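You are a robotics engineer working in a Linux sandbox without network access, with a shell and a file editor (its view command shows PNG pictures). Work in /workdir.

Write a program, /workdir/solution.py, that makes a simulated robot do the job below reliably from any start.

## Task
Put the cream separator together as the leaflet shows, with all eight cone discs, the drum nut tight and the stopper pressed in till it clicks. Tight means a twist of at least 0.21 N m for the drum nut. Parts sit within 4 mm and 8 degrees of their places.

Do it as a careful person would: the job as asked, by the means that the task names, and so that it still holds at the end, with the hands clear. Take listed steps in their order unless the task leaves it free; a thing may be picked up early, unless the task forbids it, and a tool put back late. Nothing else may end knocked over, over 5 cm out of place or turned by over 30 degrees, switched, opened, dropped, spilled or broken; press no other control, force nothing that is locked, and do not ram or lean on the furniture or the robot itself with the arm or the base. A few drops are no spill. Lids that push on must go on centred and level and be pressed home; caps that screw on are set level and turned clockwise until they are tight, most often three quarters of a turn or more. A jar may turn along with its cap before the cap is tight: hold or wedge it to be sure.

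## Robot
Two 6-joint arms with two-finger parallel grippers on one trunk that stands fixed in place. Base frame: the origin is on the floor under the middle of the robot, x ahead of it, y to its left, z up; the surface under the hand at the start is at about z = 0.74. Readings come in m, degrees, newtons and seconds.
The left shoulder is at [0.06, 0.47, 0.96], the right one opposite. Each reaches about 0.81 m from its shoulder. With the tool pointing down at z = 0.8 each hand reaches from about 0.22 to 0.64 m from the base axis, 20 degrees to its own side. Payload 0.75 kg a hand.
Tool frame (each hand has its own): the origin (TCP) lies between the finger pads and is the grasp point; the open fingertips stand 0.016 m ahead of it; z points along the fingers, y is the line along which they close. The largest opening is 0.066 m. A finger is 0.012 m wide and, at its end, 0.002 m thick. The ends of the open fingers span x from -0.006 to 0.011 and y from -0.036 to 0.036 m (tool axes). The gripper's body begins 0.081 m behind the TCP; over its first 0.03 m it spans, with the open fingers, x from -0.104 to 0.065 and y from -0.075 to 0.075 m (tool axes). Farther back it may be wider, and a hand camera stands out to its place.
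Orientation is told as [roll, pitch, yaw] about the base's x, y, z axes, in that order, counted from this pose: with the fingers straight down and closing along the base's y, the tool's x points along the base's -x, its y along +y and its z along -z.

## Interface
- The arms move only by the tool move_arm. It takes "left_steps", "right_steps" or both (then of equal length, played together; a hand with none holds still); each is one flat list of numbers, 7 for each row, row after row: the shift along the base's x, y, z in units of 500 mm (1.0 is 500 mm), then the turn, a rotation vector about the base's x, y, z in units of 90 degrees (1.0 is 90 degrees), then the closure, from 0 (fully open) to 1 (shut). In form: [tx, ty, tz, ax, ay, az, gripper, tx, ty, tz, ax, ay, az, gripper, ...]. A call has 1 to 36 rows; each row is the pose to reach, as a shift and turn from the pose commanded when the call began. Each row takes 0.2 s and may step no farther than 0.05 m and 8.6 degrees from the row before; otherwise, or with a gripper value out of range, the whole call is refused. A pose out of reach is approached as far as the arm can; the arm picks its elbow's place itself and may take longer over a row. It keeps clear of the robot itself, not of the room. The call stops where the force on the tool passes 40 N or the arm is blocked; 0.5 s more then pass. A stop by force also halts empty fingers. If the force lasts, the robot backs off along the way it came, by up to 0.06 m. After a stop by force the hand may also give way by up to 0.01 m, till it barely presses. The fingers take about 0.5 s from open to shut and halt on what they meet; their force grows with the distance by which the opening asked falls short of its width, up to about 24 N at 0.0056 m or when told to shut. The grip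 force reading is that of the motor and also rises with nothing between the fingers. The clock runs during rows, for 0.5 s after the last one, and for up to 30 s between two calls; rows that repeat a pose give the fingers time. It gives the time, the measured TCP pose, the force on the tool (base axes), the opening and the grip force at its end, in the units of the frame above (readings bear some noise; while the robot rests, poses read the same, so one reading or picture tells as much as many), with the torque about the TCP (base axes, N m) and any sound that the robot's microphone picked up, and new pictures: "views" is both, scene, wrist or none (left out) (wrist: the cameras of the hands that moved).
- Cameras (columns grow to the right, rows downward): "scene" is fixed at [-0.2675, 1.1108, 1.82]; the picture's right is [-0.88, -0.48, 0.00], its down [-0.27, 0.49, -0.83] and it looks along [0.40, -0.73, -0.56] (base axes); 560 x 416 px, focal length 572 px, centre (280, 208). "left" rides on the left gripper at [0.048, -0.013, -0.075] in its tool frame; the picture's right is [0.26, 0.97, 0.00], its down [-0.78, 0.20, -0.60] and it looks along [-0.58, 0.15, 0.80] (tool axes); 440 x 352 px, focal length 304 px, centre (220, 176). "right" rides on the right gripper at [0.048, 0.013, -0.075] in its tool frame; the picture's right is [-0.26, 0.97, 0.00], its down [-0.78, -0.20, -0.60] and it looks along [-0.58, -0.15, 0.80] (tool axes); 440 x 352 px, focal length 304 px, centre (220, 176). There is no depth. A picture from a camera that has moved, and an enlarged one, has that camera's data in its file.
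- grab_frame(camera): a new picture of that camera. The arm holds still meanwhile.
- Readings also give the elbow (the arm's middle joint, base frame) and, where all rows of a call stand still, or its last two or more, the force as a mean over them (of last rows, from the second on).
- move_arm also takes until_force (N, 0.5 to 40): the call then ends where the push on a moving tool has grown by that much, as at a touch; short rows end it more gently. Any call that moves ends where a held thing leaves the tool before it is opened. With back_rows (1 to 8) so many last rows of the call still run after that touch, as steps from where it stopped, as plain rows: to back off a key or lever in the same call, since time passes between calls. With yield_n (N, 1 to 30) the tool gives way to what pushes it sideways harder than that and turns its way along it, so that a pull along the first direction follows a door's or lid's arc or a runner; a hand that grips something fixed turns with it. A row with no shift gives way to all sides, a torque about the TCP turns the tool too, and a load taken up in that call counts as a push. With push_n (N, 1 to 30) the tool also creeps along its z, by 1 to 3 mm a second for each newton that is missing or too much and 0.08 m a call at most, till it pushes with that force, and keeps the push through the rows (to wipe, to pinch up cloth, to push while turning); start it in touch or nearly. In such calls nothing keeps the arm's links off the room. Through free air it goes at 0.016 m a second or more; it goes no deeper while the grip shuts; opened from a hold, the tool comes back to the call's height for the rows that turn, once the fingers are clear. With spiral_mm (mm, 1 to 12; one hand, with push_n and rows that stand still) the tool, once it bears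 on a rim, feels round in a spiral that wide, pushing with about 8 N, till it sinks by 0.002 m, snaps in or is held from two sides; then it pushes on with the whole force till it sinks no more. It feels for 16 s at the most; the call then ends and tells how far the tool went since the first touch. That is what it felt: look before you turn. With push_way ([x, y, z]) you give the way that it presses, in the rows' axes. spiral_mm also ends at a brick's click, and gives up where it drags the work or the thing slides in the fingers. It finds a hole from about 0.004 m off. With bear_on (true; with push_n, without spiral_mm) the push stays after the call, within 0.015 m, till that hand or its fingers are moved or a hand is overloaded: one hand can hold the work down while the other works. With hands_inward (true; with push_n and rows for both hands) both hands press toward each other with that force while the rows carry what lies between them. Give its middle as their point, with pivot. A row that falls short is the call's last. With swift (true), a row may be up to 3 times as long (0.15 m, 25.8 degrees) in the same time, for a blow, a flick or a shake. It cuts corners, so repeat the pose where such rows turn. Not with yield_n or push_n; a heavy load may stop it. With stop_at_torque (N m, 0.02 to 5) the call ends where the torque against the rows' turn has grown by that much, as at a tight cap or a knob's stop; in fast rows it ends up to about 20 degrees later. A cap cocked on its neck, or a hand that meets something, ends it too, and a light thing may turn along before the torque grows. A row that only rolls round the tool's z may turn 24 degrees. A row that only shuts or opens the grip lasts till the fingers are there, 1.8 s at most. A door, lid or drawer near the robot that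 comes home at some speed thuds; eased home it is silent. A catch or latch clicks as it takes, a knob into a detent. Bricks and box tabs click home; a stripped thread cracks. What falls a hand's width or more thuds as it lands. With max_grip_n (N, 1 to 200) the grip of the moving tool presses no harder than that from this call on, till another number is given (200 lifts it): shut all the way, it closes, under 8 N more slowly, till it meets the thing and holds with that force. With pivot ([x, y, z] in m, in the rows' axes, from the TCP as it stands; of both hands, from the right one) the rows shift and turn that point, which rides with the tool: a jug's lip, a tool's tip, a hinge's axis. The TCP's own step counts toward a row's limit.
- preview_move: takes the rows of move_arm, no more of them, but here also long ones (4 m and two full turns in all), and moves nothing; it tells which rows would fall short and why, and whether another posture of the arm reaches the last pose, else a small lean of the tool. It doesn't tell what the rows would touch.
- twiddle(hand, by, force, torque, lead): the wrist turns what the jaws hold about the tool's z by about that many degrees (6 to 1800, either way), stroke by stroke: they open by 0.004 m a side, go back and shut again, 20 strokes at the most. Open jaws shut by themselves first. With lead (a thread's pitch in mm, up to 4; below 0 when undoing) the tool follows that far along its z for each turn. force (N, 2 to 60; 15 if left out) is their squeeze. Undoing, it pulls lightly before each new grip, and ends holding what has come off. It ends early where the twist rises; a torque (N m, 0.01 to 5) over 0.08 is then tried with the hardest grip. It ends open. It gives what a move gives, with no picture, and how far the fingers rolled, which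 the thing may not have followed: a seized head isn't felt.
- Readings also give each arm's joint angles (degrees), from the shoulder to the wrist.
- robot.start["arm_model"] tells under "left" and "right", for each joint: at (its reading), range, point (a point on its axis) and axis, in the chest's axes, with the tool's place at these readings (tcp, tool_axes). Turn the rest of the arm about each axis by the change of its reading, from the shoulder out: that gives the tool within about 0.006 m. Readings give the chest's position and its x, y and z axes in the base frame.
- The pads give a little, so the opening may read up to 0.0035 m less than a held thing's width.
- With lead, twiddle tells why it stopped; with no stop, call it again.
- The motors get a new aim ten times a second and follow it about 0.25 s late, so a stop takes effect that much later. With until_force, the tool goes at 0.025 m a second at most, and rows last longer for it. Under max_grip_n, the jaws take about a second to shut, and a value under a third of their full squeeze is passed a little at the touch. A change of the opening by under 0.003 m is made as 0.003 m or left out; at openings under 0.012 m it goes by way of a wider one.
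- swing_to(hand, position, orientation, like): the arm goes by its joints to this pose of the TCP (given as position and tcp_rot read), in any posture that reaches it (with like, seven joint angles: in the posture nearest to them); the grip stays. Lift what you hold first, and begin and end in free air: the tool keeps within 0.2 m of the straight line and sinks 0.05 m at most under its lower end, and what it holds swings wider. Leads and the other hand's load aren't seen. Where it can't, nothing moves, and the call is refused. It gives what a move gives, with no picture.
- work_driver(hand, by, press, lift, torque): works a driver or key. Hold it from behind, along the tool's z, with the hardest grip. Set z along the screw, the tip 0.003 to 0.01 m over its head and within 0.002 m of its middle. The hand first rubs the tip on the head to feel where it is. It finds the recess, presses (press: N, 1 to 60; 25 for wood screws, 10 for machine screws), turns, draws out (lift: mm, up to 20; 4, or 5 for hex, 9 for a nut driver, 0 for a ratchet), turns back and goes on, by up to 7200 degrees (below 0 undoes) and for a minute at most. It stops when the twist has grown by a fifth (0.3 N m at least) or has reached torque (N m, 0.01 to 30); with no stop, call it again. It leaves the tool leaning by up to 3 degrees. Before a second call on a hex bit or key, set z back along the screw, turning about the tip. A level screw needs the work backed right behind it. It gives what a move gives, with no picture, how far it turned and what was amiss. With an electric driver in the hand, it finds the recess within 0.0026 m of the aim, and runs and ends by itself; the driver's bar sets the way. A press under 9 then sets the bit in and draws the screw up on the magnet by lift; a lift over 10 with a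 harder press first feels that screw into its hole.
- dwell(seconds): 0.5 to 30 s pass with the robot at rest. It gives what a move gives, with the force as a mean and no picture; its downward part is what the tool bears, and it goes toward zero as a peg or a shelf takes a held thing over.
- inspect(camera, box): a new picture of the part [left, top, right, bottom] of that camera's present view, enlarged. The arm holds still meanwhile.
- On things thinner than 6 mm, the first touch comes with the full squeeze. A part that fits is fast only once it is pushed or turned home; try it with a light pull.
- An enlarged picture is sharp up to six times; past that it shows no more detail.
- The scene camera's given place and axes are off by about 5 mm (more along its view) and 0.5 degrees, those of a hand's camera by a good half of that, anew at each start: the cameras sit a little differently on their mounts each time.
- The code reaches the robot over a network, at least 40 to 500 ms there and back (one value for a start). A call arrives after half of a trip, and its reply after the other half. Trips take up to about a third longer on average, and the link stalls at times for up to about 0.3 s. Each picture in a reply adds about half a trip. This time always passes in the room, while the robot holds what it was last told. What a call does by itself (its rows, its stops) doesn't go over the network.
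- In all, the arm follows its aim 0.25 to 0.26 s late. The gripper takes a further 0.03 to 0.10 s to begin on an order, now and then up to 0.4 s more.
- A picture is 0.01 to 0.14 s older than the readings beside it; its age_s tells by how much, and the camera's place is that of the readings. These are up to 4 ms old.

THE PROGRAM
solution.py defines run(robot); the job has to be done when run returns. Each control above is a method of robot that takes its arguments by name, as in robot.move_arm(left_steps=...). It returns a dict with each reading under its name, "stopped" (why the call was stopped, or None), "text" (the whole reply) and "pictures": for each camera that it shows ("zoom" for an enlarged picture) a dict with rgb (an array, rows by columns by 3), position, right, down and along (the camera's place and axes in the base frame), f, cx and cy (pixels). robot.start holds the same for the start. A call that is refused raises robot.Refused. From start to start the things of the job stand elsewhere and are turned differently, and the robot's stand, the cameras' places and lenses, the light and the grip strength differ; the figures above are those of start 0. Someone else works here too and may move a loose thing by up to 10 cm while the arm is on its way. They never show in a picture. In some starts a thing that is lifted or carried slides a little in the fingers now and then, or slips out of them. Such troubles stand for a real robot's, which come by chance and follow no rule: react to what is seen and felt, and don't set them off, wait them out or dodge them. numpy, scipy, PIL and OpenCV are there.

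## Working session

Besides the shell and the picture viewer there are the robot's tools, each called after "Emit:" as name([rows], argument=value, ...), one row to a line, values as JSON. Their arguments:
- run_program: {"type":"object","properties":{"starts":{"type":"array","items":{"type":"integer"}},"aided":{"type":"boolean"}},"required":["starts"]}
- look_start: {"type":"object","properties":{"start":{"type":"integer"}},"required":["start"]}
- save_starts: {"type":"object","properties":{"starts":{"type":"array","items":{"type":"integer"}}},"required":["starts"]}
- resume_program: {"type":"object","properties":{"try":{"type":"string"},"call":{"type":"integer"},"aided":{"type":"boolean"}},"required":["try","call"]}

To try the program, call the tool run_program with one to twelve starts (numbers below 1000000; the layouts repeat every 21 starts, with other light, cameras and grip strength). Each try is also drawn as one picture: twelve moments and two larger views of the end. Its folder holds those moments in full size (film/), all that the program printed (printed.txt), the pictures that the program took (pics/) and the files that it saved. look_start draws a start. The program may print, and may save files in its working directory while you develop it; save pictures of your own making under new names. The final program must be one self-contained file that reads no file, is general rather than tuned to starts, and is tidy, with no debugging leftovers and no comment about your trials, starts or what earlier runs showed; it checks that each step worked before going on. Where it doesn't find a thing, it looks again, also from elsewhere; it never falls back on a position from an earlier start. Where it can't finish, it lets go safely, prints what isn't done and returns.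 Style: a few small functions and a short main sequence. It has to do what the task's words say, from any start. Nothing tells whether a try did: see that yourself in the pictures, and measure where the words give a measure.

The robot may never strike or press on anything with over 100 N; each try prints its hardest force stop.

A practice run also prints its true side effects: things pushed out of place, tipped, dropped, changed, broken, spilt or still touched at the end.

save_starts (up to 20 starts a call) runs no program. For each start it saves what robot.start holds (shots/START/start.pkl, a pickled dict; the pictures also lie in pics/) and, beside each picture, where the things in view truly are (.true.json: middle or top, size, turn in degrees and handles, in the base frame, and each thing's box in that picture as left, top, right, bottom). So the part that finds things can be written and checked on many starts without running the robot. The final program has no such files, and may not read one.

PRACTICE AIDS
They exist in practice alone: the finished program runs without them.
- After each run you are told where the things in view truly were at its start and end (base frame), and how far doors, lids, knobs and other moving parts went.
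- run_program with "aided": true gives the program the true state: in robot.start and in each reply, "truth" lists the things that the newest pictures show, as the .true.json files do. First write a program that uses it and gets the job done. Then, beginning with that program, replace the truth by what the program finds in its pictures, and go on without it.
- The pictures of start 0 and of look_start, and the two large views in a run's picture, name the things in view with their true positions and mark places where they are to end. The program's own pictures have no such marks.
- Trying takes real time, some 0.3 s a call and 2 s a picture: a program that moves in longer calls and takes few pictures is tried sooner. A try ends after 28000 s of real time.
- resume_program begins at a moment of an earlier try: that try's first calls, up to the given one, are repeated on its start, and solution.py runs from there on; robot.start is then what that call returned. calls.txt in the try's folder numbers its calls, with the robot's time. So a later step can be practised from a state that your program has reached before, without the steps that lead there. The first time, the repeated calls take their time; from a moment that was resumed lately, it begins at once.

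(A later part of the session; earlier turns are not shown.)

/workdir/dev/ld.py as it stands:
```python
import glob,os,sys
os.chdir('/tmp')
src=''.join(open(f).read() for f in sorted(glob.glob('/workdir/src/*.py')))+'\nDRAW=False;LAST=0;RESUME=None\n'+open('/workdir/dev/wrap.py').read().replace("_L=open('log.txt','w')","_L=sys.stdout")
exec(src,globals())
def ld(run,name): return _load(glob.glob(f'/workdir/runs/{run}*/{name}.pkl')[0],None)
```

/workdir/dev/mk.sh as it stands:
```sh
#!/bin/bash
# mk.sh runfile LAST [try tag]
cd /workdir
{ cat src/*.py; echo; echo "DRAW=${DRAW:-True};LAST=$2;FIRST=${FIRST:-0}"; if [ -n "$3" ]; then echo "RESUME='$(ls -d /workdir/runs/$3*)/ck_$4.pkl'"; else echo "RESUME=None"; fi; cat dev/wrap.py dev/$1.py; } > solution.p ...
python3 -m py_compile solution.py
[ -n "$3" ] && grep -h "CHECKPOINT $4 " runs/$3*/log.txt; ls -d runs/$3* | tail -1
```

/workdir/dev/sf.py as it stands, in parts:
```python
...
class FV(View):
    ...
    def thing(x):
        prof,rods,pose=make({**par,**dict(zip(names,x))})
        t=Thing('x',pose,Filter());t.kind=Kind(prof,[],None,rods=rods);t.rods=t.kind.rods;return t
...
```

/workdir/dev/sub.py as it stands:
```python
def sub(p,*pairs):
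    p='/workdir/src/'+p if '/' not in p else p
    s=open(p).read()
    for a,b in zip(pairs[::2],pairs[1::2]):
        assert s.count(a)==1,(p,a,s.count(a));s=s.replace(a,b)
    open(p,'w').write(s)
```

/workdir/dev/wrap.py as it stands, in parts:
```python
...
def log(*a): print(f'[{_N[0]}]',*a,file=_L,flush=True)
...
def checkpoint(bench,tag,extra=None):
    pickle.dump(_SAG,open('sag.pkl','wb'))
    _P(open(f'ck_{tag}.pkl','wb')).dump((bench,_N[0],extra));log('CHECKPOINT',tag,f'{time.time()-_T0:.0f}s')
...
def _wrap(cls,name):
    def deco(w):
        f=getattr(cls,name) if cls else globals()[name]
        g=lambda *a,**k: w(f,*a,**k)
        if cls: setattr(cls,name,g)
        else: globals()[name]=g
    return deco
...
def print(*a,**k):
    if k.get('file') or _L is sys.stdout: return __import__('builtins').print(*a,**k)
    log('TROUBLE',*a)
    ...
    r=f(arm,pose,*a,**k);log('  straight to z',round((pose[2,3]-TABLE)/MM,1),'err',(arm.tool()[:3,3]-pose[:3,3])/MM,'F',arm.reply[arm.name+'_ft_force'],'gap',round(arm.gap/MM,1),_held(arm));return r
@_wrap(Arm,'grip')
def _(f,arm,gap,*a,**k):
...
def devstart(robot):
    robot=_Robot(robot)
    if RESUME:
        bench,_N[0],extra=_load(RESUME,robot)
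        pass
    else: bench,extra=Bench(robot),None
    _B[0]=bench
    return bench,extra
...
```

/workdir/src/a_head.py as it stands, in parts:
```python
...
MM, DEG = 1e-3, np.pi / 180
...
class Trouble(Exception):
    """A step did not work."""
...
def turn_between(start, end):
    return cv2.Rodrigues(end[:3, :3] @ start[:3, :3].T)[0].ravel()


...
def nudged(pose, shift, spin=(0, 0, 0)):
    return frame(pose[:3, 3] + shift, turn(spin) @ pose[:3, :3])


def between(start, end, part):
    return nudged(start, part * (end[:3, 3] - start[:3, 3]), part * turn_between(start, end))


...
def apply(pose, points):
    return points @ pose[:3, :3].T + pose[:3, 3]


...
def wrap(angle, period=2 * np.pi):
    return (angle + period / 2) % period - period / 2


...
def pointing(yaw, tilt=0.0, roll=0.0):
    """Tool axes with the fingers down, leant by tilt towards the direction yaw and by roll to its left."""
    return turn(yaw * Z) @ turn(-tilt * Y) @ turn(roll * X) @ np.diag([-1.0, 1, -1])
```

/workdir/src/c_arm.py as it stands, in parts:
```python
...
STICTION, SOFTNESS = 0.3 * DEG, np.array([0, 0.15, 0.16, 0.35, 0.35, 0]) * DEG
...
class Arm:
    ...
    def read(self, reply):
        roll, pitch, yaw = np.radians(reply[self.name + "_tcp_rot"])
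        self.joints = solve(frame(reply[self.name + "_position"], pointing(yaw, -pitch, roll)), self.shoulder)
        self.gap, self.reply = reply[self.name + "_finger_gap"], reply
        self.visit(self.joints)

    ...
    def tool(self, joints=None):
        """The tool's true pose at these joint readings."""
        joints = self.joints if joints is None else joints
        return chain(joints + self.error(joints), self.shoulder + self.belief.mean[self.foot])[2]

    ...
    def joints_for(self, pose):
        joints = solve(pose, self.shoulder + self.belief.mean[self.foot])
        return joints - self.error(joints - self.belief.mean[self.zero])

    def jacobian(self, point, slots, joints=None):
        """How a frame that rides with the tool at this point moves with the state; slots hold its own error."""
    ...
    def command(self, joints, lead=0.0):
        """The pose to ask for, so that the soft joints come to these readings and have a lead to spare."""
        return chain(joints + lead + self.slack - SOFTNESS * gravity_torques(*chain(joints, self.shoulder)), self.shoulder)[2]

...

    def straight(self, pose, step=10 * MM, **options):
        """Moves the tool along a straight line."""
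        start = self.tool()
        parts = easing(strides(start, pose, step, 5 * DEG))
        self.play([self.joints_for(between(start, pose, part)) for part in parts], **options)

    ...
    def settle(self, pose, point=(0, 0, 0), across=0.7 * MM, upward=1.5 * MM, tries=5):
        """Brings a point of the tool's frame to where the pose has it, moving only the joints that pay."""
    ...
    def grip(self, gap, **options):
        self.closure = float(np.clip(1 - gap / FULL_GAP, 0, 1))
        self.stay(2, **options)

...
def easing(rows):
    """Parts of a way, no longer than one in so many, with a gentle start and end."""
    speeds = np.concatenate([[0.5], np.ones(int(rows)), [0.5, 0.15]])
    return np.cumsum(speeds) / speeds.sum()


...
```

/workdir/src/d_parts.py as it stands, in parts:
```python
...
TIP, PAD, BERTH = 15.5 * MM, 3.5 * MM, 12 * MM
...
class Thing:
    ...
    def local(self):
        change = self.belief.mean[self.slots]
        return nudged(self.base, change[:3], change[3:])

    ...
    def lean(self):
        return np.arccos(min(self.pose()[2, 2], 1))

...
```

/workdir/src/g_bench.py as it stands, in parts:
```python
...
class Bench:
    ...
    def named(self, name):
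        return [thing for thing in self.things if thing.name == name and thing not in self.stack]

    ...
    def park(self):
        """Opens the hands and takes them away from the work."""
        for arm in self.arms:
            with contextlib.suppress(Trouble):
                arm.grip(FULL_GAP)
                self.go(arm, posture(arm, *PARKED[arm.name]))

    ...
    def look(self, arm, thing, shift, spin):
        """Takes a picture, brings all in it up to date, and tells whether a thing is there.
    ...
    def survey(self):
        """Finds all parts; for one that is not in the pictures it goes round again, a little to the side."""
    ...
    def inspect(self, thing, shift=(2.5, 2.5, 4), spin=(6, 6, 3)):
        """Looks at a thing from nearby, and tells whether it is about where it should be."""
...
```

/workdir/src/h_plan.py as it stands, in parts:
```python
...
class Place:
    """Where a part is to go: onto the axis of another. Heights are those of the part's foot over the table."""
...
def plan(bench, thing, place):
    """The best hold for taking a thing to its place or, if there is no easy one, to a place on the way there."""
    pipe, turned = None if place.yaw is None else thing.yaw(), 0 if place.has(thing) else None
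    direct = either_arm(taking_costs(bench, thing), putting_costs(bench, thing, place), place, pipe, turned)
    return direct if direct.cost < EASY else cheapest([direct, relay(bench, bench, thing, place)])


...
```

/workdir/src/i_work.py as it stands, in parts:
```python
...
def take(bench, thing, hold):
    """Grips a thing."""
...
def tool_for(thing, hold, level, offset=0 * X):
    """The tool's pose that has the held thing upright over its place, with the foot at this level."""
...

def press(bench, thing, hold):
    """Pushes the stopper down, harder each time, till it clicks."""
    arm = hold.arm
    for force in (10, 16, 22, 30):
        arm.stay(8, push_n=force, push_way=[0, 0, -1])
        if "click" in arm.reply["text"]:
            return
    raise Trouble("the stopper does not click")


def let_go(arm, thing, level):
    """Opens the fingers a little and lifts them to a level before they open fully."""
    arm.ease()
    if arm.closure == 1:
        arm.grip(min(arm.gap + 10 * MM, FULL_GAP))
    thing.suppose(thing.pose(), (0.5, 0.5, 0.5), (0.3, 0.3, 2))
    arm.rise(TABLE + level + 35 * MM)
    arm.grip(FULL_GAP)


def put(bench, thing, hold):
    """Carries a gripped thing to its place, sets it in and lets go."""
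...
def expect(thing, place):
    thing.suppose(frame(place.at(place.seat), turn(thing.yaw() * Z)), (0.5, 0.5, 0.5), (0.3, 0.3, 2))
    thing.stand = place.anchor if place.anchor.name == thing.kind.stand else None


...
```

```bash
cd /workdir && python3 - <<'E'
exec(open('dev/sub.py').read())
sub('c_arm.py','''    def straight(self, pose''','''    def bear_down(self, pose, point):
        """Presses down with a point of the tool, harder and harder, till something clicks, and tells whether it did.

        The joints are asked for as much more as they will give, so that the tool does not wander from the pose.
        """
        bias, clicked, pose = np.zeros(6), False, pose.copy()
        floor, rest = pose[2, 3] - 4 * MM, self.reply[self.name + "_ft_force"][2]
        for force in range(4, 50, 2):
            pose[2, 3] = self.tool()[2, 3]
            goal = self.joints_for(pose)
            bias += 0.7 * (goal - self.joints)
            give = SOFTNESS * force * self.jacobian(apply(pose, point), self.mount)[2, self.zero]
            self.send([self.command(goal + bias - give)] * 2)
            clicked = "snap" in self.reply["text"] or "click" in self.reply["text"]
            if clicked or self.tool()[2, 3] < floor or np.linalg.norm(self.reply[self.name + "_ft_force"]) > 36:
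                break
        self.send([between(self.aim, self.command(goal), part) for part in easing(3)])
        return clicked

    def straight(self, pose''')
s=open('src/i_work.py').read()
a=s.index('def press(');b=s.index('def let_go(')
s=s[:a]+'''def press(bench, thing, hold):
    """Pushes the stopper down till it clicks: in the fingers or, if they slip on it, with their tips on its knob."""
    arm, top = hold.arm, thing.kind.height * Z
    pose = tool_for(thing, hold, hold.place.seat)
    if arm.bear_down(pose, thing.local()[:3, 3]):
        return
    let_go(arm, thing, hold.place.seat + thing.kind.height - 10 * MM)
    expect(thing, hold.place)
    if bench.look(arm, thing, (1, 1, 1), (5, 5, 1)) and thing.lean() < 5 * DEG:
        tip = np.array([PAD, 0, TIP]) - 4 * MM * np.sign(hold.tilt) * -X
        pose[:3, 3] += apply(thing.pose(), top) - apply(pose, tip)
        arm.grip(8 * MM)
        arm.straight(nudged(pose, 3 * MM * Z), step=4 * MM)
        arm.settle(nudged(pose, 3 * MM * Z), tip)
        if arm.bear_down(pose, tip):
            return
    raise Trouble("the stopper does not click")


'''+s[b:]
open('src/i_work.py','w').write(s)
sub('dev/wrap.py'.join(['/workdir/','']),"@_wrap(Arm,'grip')","""@_wrap(Arm,'bear_down')
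def _(f,arm,pose,point):
    s0=arm.send
    def send(*a,**k):
        r=s0(*a,**k);log('   PRESS at',(apply(arm.tool(),point)-apply(pose,point))/MM,'rot',turn_between(pose,arm.tool())/DEG,'F',arm.reply[arm.name+'_ft_force'],'gap',round(arm.gap/MM,1));return r
    arm.send=send
    try: return f(arm,pose,point)
    finally: del arm.send
@_wrap(Arm,'grip')""")
E
cat > dev/r9.py <<'E'
def run(robot):
    bench,first=devstart(robot)
    try:
        bench.survey();checkpoint(bench,0,0)
        bowl=bench.named('bowl')[0];bench.inspect(bowl);t=bench.named('stopper')[0]
        place=Place(bowl,13*MM,89*MM,31*MM,17*MM,fasten=press)
        h=plan(bench,t,place);take(bench,t,h);put(bench,t,h);log('PUT')
        for i in range(2): bench.inspect(t)
    except Trouble as e: log('GAVE UP',e)
    bench.park()
E
dev/mk.sh r9 0; python3 - <<'E'
exec(open('/workdir/dev/ld.py').read())
R=pointing(0,20*DEG);print([ (R@np.array([x,0,TIP]))[2] for x in (-.001,.008)])
E
```

```text
runs/035_start4
[np.float64(-0.014223215478855912), np.float64(-0.01730139676878693)]
```

Emit:
run_program(starts=[0,4,2])

```text
start 0: the program ran to its end; ended at 262 s after 124 calls; force stops 0; side effects: none; picture: runs/036_start0/film.png
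truly, at the start (base frame, m): drum base middle [0.257, -0.197, 0.787], turned -101.0 degrees; sealing ring middle [0.329, -0.301, 0.754], turned -83.0 degrees; disc carrier middle [0.436, -0.054, 0.769], turned -20.0 degrees; cone disc middle [0.239, 0.172, 0.771], turned -88.0 degrees; cone disc middle [0.243, 0.086, 0.771], turned -88.0 degrees; cone disc middle [0.246, 0.0, 0.771], turned -88.0 degrees; cone disc middle [0.25, -0.086, 0.771], turned -88.0 degrees; cone disc middle [0.325, 0.175, 0.771], turned -88.0 degrees; cone disc middle [0.329, 0.089, 0.771], turned -88.0 degrees; cone disc middle [0.332, 0.003, 0.771], turned -88.0 degrees; cone disc middle [0.336, -0.083, 0.771], turned -88.0 degrees; necked top disc middle [0.615, -0.008, 0.759], turned -7.0 degrees; drum hood middle [0.486, 0.125, 0.777], turned -179.0 degrees; skim milk spout middle [0.352, -0.483, 0.779], turned 139.0 degrees; cream spout middle [0.707, -0.306, 0.756], turned 31.0 degrees; float chamber middle [0.38, -0.819, 0.76], turned -28.0 degrees
truly, at the end (base frame, m): drum base middle [0.257, -0.197, 0.787], turned -101.0 degrees; sealing ring middle [0.329, -0.301, 0.754], turned -83.0 degrees; disc carrier middle [0.436, -0.054, 0.769], turned -20.0 degrees; cone disc middle [0.239, 0.172, 0.771], turned -88.0 degrees; cone disc middle [0.243, 0.086, 0.771], turned -88.0 degrees; cone disc middle [0.246, 0.0, 0.771], turned -88.0 degrees; cone disc middle [0.25, -0.086, 0.771], turned -88.0 degrees; cone disc middle [0.325, 0.175, 0.771], turned -88.0 degrees; cone disc middle [0.329, 0.089, 0.771], turned -88.0 degrees; cone disc middle [0.332, 0.003, 0.771], turned -88.0 degrees; cone disc middle [0.336, -0.083, 0.771], turned -88.0 degrees; necked top disc middle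 [0.615, -0.008, 0.759], turned -7.0 degrees; drum hood middle [0.486, 0.125, 0.777], turned -179.0 degrees; skim milk spout middle [0.352, -0.483, 0.779], turned 139.0 degrees; cream spout middle [0.707, -0.306, 0.756], turned 31.0 degrees; float chamber middle [0.38, -0.819, 0.76], turned -28.0 degrees

start 4: the program ran to its end; ended at 224 s after 123 calls; force stops 0; side effects: none; picture: runs/036_start4/film.png
truly, at the start (base frame, m): drum base middle [0.311, -0.202, 0.787], turned 31.0 degrees; sealing ring middle [0.33, -0.334, 0.754], turned -89.0 degrees; disc carrier middle [0.597, -0.036, 0.769], turned 110.0 degrees; cone disc middle [0.262, 0.218, 0.771], turned -94.0 degrees; cone disc middle [0.256, 0.132, 0.771], turned -94.0 degrees; cone disc middle [0.25, 0.046, 0.771], turned -94.0 degrees; cone disc middle [0.244, -0.039, 0.771], turned -94.0 degrees; cone disc middle [0.348, 0.212, 0.771], turned -94.0 degrees; cone disc middle [0.342, 0.126, 0.771], turned -94.0 degrees; cone disc middle [0.336, 0.04, 0.771], turned -94.0 degrees; cone disc middle [0.33, -0.046, 0.771], turned -94.0 degrees; necked top disc middle [0.637, -0.193, 0.759], turned 158.0 degrees; drum hood middle [0.581, 0.193, 0.777], turned 161.0 degrees; skim milk spout middle [0.284, -0.502, 0.779], turned -80.0 degrees; cream spout middle [0.481, -0.45, 0.756], turned -62.0 degrees; float chamber middle [0.404, -0.785, 0.76], turned 153.0 degrees
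truly, at the end (base frame, m): drum base middle [0.311, -0.202, 0.787], turned 31.0 degrees; sealing ring middle [0.33, -0.334, 0.754], turned -89.0 degrees; disc carrier middle [0.597, -0.036, 0.769], turned 110.0 degrees; cone disc middle [0.262, 0.218, 0.771], turned -94.0 degrees; cone disc middle [0.256, 0.132, 0.771], turned -94.0 degrees; cone disc middle [0.25, 0.046, 0.771], turned -94.0 degrees; cone disc middle [0.244, -0.039, 0.771], turned -94.0 degrees; cone disc middle [0.348, 0.212, 0.771], turned -94.0 degrees; cone disc middle [0.342, 0.126, 0.771], turned -94.0 degrees; cone disc middle [0.336, 0.04, 0.771], turned -94.0 degrees; cone disc middle [0.33, -0.046, 0.771], turned -94.0 degrees; necked top disc middle [0.637, -0.193, 0.759], turned 158.0 degrees; drum hood middle [0.581, 0.193, 0.777], turned 161.0 degrees; skim milk spout middle [0.284, -0.502, 0.779], turned -80.0 degrees; cream spout middle [0.481, -0.45, 0.756], turned -62.0 degrees; float chamber middle [0.404, -0.785, 0.76], turned 153.0 degrees

start 2: the program ran to its end; ended at 217 s after 113 calls; force stops 0; side effects: none; picture: runs/036_start2/film.png
truly, at the start (base frame, m): drum base middle [0.341, 0.004, 0.787], turned -39.0 degrees; sealing ring middle [0.26, -0.132, 0.754], turned -63.0 degrees; disc carrier middle [0.544, 0.066, 0.769], turned 147.0 degrees; cone disc middle [0.28, 0.397, 0.771], turned -94.0 degrees; cone disc middle [0.275, 0.311, 0.771], turned -94.0 degrees; cone disc middle [0.269, 0.225, 0.771], turned -94.0 degrees; cone disc middle [0.263, 0.139, 0.771], turned -94.0 degrees; cone disc middle [0.366, 0.391, 0.771], turned -94.0 degrees; cone disc middle [0.36, 0.305, 0.771], turned -94.0 degrees; cone disc middle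 [0.355, 0.219, 0.771], turned -94.0 degrees; cone disc middle [0.349, 0.134, 0.771], turned -94.0 degrees; necked top disc middle [0.501, 0.335, 0.759], turned 169.0 degrees; drum hood middle [0.478, 0.207, 0.777], turned 137.0 degrees; skim milk spout middle [0.285, -0.318, 0.779], turned -97.0 degrees; cream spout middle [0.476, -0.224, 0.756], turned -102.0 degrees; float chamber middle [0.449, -0.445, 0.76], turned 170.0 degrees
truly, at the end (base frame, m): drum base middle [0.341, 0.004, 0.787], turned -39.0 degrees; sealing ring middle [0.26, -0.132, 0.754], turned -63.0 degrees; disc carrier middle [0.544, 0.066, 0.769], turned 147.0 degrees; cone disc middle [0.28, 0.397, 0.771], turned -94.0 degrees; cone disc middle [0.275, 0.311, 0.771], turned -94.0 degrees; cone disc middle [0.269, 0.225, 0.771], turned -94.0 degrees; cone disc middle [0.263, 0.139, 0.771], turned -94.0 degrees; cone disc middle [0.366, 0.391, 0.771], turned -94.0 degrees; cone disc middle [0.36, 0.305, 0.771], turned -94.0 degrees; cone disc middle [0.355, 0.219, 0.771], turned -94.0 degrees; cone disc middle [0.349, 0.134, 0.771], turned -94.0 degrees; necked top disc middle [0.501, 0.335, 0.759], turned 169.0 degrees; drum hood middle [0.478, 0.207, 0.777], turned 137.0 degrees; skim milk spout middle [0.285, -0.318, 0.779], turned -97.0 degrees; cream spout middle [0.476, -0.224, 0.756], turned -102.0 degrees; float chamber middle [0.449, -0.445, 0.76], turned 170.0 degrees
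```

```bash
cd /workdir; for n in 0 4 2; do echo "== $n"; grep -E "PRESS|SOUND|TROUBLE|GAVE|PUT|look" runs/036_start$n/log.txt | cut -c1-220 | tail -40; done
```

```text
== 0
[49]   look r free  sup 0.66/657 ch [-0.5  0.4  0.7 -0.1  0.1 -0.1] bowl rel [ 170.8 -372.4    0.6] lean [0.1 0. ] | 
[52]   look r free  sup 0.86/238 ch [ 0.3 -0.  -0.4 -0.  -0.2  0. ] stopper rel [  81.5 -171.2    4.1] lean [-0.2  0. ] | 
[61]   look r free  sup 0.95/252 ch [-0.2  0.2  0.2 -0.  -0.1  0.3] stopper rel [  81.4 -170.9    4.2] lean [-0.3  0.1] | 
[68]   look r held  sup 0.86/156 ch [ 0.3  0.3  0.1 -0.   0.1  0. ] stopper rel [  78.3 -170.7   52.7] lean [0.5 0. ] | 
[71]   look r held  sup 0.89/150 ch [-0.3 -1.  -0.4  0.6 -0.2  0.2] stopper rel [ 167.1 -370.7  108.1] lean [ 0.8 -0.7] | 
[88]   look r held  sup 0.90/153 ch [-0.   0.5  0.2 -0.3  0.  -0.1] stopper rel [ 173.6 -373.5   33.9] lean [-0.7  0.3] | bowl:0.46/249/1
[94]   look r held  sup 0.83/153 ch [-0.1  0.6 -0.  -0.4 -0.1 -0.1] stopper rel [ 170.8 -373.5   14.6] lean [-0.   0.4] | 
[95]    PRESS at [-2.1  1.1  2. ] rot [ 0.3  0.3 -0.2] F [-11.5, 4.6, -1.0] gap 22.4
[96]    PRESS at [-1.3  1.3  3.8] rot [ 0.4  0.2 -0.1] F [-16.8, 7.0, 0.4] gap 22.4
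[97]    PRESS at [-1.3  0.7  2.7] rot [0.2 0.3 0.2] F [-16.4, 6.6, 0.0] gap 22.4
[98]    PRESS at [ 1.1 -1.   3.2] rot [-0.1 -0.1  0.2] F [-0.9, 0.8, 2.9] gap 22.4
[99]    PRESS at [ 0.  -0.3  1.3] rot [-0.   0.1  0.3] F [-6.0, 1.5, 2.7] gap 22.4
[100]    PRESS at [ 1.  -0.8  1.1] rot [-0.  -0.1  0.1] F [2.5, -1.6, 6.6] gap 22.4
[101]    PRESS at [ 2.2 -0.4  0.7] rot [ 0.2 -0.3 -0.3] F [4.4, -1.8, 8.3] gap 22.4
[102]    PRESS at [ 1.3 -0.8  0.6] rot [-0.1 -0.4 -0.4] F [2.4, -0.8, 7.1] gap 22.4
[103]    PRESS at [ 0.1 -0.8  0.8] rot [-0.1 -0.1 -0.3] F [8.3, -3.0, 9.0] gap 22.4
[104]    PRESS at [-0.5 -0.4  0.7] rot [-0.1 -0.  -0.2] F [2.2, -0.8, 9.8] gap 22.4
[105]    PRESS at [-1.8  0.1  0.6] rot [0.  0.3 0.5] F [-9.6, 3.4, 10.0] gap 22.4
[106]    PRESS at [-1.1  0.3  0.5] rot [0.1 0.2 0.4] F [1.4, -1.1, 13.7] gap 22.4
[107]    PRESS at [ 0.2  0.1 -0. ] rot [ 0.  -0.1  0.1] F [4.6, -2.5, 16.2] gap 22.4
[108]    PRESS at [ 0.4  0.4 -0.1] rot [ 0.2 -0.1 -0.1] F [6.0, -2.4, 16.1] gap 22.4
[109]    PRESS at [-0.2  0.2 -0.4] rot [ 0.1 -0.  -0. ] F [-6.0, 1.7, 16.4] gap 22.4
[110]    PRESS at [-0.5  0.1 -0.4] rot [ 0.1  0.1 -0. ] F [-8.9, 3.0, 17.3] gap 22.6
[111] SOUND snap
[111]    PRESS at [-0.4  0.  -1.2] rot [ 0.1  0.1 -0. ] F [-2.3, 0.5, 19.7] gap 22.4
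[112]    PRESS at [-1.1  0.2 -0.7] rot [ 0.2  0.3 -0.1] F [-9.5, 3.0, -2.8] gap 22.4
[116] PUT
[118]   look r free  sup 0.90/179 ch [-1.   0.6 -1.2  0.5  0.4  0. ] stopper rel [ 170.  -372.4   11.8] lean [ 0.4 -0.5] | 
[120]   look r free  sup 0.94/174 ch [-0.8  0.5 -0.1  0.3  0.5  0.1] stopper rel [ 169.1 -371.9   11.7] lean [ 0.9 -0.8] | 
== 4
[49]   look r free  sup 0.66/637 ch [-0.2 -0.3  0.8 -0.1 -0.1  0.1] bowl rel [ 137.9 -449.9    1.2] lean [-0.1  0. ] | 
[52]   look r free  sup 0.80/329 ch [-0.  -0.5 -0.3 -0.   0.1 -0.1] stopper rel [ 143.9 -194.1    4.3] lean [0.1 0. ] | 
[59]   look r free  sup 0.76/352 ch [ 0.4  0.1  0.2 -0.  -0.3  0.2] stopper rel [ 144.2 -194.     4.5] lean [-0.2  0. ] | 
[67]   look r held  sup 0.78/286 ch [ 0.3 -0.5 -0.2  0.3  0.1 -0. ] stopper rel [ 142.5 -194.5   55.4] lean [-0.2  0.5] | 
[69]   look r held  sup 0.89/296 ch [ 0.2  0.4  4.  -0.3 -0.2  0.1] stopper rel [ 137.4 -447.4  106.4] lean [ 0.2 -0.4] | 
[85]   look r held  sup 0.79/296 ch [ 0.2 -0.1  0.4  0.1  0.2 -0. ] stopper rel [ 135.  -449.9   31.3] lean [ 0.6 -0. ] | 
[95]   look r held  sup 0.82/264 ch [ 0.5  0.3  0.  -0.2  0.3  0. ] stopper rel [ 137.3 -449.1   15.5] lean [ 0.3 -0.4] | 
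[96]    PRESS at [ 2.4 -1.9  1.1] rot [-0.3 -0.4  0.3] F [17.1, -6.8, 4.4] gap 22.0
[97]    PRESS at [ 2.3 -1.7  1.1] rot [-0.4 -0.6 -0.1] F [17.0, -5.8, 3.2] gap 22.0
[98]    PRESS at [-1.3 -0.1  1. ] rot [-0.1  0.1 -0.1] F [-2.1, 0.4, 3.1] gap 22.0
[99]    PRESS at [-1.2 -0.2  0.9] rot [-0.1  0.1 -0.1] F [10.7, -5.1, 6.5] gap 22.0
[100]    PRESS at [-1.6  0.5  0.9] rot [ 0.2  0.1 -0.3] F [-13.9, 5.9, 4.3] gap 22.0
[101]    PRESS at [-1.6  0.5  0.8] rot [ 0.2  0.2 -0.2] F [-13.0, 6.2, 6.4] gap 22.0
[102]    PRESS at [-0.5  0.   0.8] rot [ 0.2 -0.  -0.2] F [-0.4, 0.5, 9.1] gap 22.0
[103]    PRESS at [-0.3 -0.2  0.8] rot [-0.   0.1 -0.1] F [-12.6, 4.9, 9.0] gap 22.0
[104]    PRESS at [ 1.5 -1.   0.4] rot [-0.2 -0.2 -0. ] F [10.8, -5.4, 13.6] gap 22.0
[105]    PRESS at [ 1.3 -0.8  0.3] rot [-0.2 -0.2  0.1] F [8.0, -2.4, 13.0] gap 22.0
[106]    PRESS at [-0.2  0.1  0.5] rot [-0.  -0.   0.3] F [4.9, -2.1, 12.3] gap 22.0
[107]    PRESS at [-1.2  0.6  0.3] rot [0.  0.1 0.3] F [-4.4, 0.7, 14.3] gap 22.0
[108]    PRESS at [-1.2  0.6 -0. ] rot [0.  0.2 0.1] F [-8.9, 2.5, 15.5] gap 22.0
[109]    PRESS at [-0.5  0.3 -0.4] rot [-0.   0.1  0.1] F [-5.9, 2.1, 17.9] gap 22.0
[110] SOUND snap
[110]    PRESS at [-0. -0. -1.] rot [-0.   0.1 -0.2] F [-9.4, 2.6, 16.7] gap 22.0
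[111]    PRESS at [ 1.2 -0.7 -0.6] rot [-0.1 -0.2 -0.2] F [-2.9, 1.0, -0.5] gap 22.0
[115] PUT
[117]   look r free  sup 0.81/252 ch [ 0.3 -0.2 -2.6  0.6  0.8  0.1] stopper rel [ 138.  -449.9   10.4] lean [ 0.8 -0.6] | 
[119]   look r free  sup 0.81/257 ch [ 0.4 -0.4 -0.3 -0.2 -0.1  0. ] stopper rel [ 138.4 -450.4   10.1] lean [ 0.7 -0.4] | 
== 2
[49]   look r free  sup 0.70/640 ch [-0.4 -0.3  0.1 -0.   0.1 -0. ] bowl rel [ 179.9 -416.2   -0.2] lean [0.2 0.1] | 
[52]   look r free  sup 0.83/333 ch [ 0.   0.2 -0.6 -0.   0.2 -0.3] stopper rel [ 142.6 -167.7    4. ] lean [ 0.2 -0. ] | 
[59]   look r free  sup 0.74/352 ch [ 0.3  0.2 -0.   0.1 -0.1 -0.2] stopper rel [ 143.  -167.5    3.9] lean [ 0.  -0.1] | 
[62]   look r held  sup 0.74/274 ch [-0.1 -0.7 -0.2  0.4 -0.1 -0. ] stopper rel [ 130.5 -173.2   50.6] lean [0.5 0.6] | 
[64]   look r held  sup 0.85/274 ch [-0.2 -0.2 -0.   0.1 -0.1  0. ] stopper rel [ 179.  -412.9  111.2] lean [-0.1 -0.1] | 
[80]   look r held  sup 0.77/274 ch [ 0.3  0.2  0.  -0.1  0.2 -0.1] stopper rel [ 180.9 -417.3   31.9] lean [-0.1 -0.3] | 
[86]   look r held  sup 0.77/250 ch [ 0.3 -0.1 -0.1  0.   0.2 -0. ] stopper rel [ 180.1 -415.8   18. ] lean [ 0.2 -0.1] | 
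[87]    PRESS at [-0.7 -0.1  0.5] rot [-0.   0.2 -0.2] F [11.9, 0.1, 1.5] gap 22.2
[88]    PRESS at [ 1.6 -0.   0.2] rot [-0.  -0.4 -0.2] F [14.6, -0.7, 6.3] gap 22.2
[89]    PRESS at [-0.4  0.   0.1] rot [-0.  -0.1  0.2] F [3.8, 0.2, 5.0] gap 22.2
[90]    PRESS at [-0.5  0.   0.1] rot [-0.  -0.1  0.2] F [-5.0, -1.2, 5.3] gap 22.2
[91]    PRESS at [-1.  -0.   0.1] rot [0.1 0.1 0.1] F [-13.4, -0.4, 6.2] gap 22.2
[92]    PRESS at [-0.9 -0.1  0. ] rot [-0.   0.2  0.1] F [-13.7, -0.3, 9.2] gap 22.2
[93]    PRESS at [-0.1 -0.3  0.1] rot [-0.   0.2  0.2] F [-12.6, 1.0, 9.5] gap 22.2
[94]    PRESS at [-0.  -0.2  0. ] rot [-0.   0.2 -0.1] F [-2.5, -1.1, 11.2] gap 22.2
[95]    PRESS at [ 2.6 -0.3 -0.5] rot [ 0.  -0.4 -0.1] F [0.0, -0.2, 12.8] gap 22.2
[96]    PRESS at [ 1.2 -0.4 -0.4] rot [-0.  -0.1 -0.1] F [3.2, 0.1, 13.3] gap 22.2
[97]    PRESS at [ 0.1 -0.3 -0.3] rot [-0.  -0.  -0.1] F [12.1, 0.4, 16.9] gap 22.2
[98]    PRESS at [-1.9 -1.  -0.8] rot [-0.1  0.3 -0. ] F [-2.5, -0.5, 16.2] gap 22.2
[99]    PRESS at [-1.4 -1.3 -0.9] rot [-0.2  0.2 -0.1] F [-1.9, -1.1, 18.3] gap 22.2
[100] SOUND snap
[100]    PRESS at [-0.5 -1.  -1.4] rot [-0.  -0.  -0.1] F [6.8, -0.6, 19.2] gap 22.2
[101]    PRESS at [-1.8 -0.3 -1.1] rot [-0.   0.4 -0. ] F [-18.3, 0.2, -1.9] gap 22.2
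[105] PUT
[107]   look r free  sup 0.81/267 ch [-0.3  0.  -2.1  0.   0.7  0. ] stopper rel [ 179.5 -416.2   10.9] lean [ 0.7 -0. ] | 
[109]   look r free  sup 0.80/259 ch [-0.1 -0.1 -0.6 -0.   0.3 -0.1] stopper rel [ 179.4 -416.3   10.3] lean [ 0.9 -0. ] | 
```

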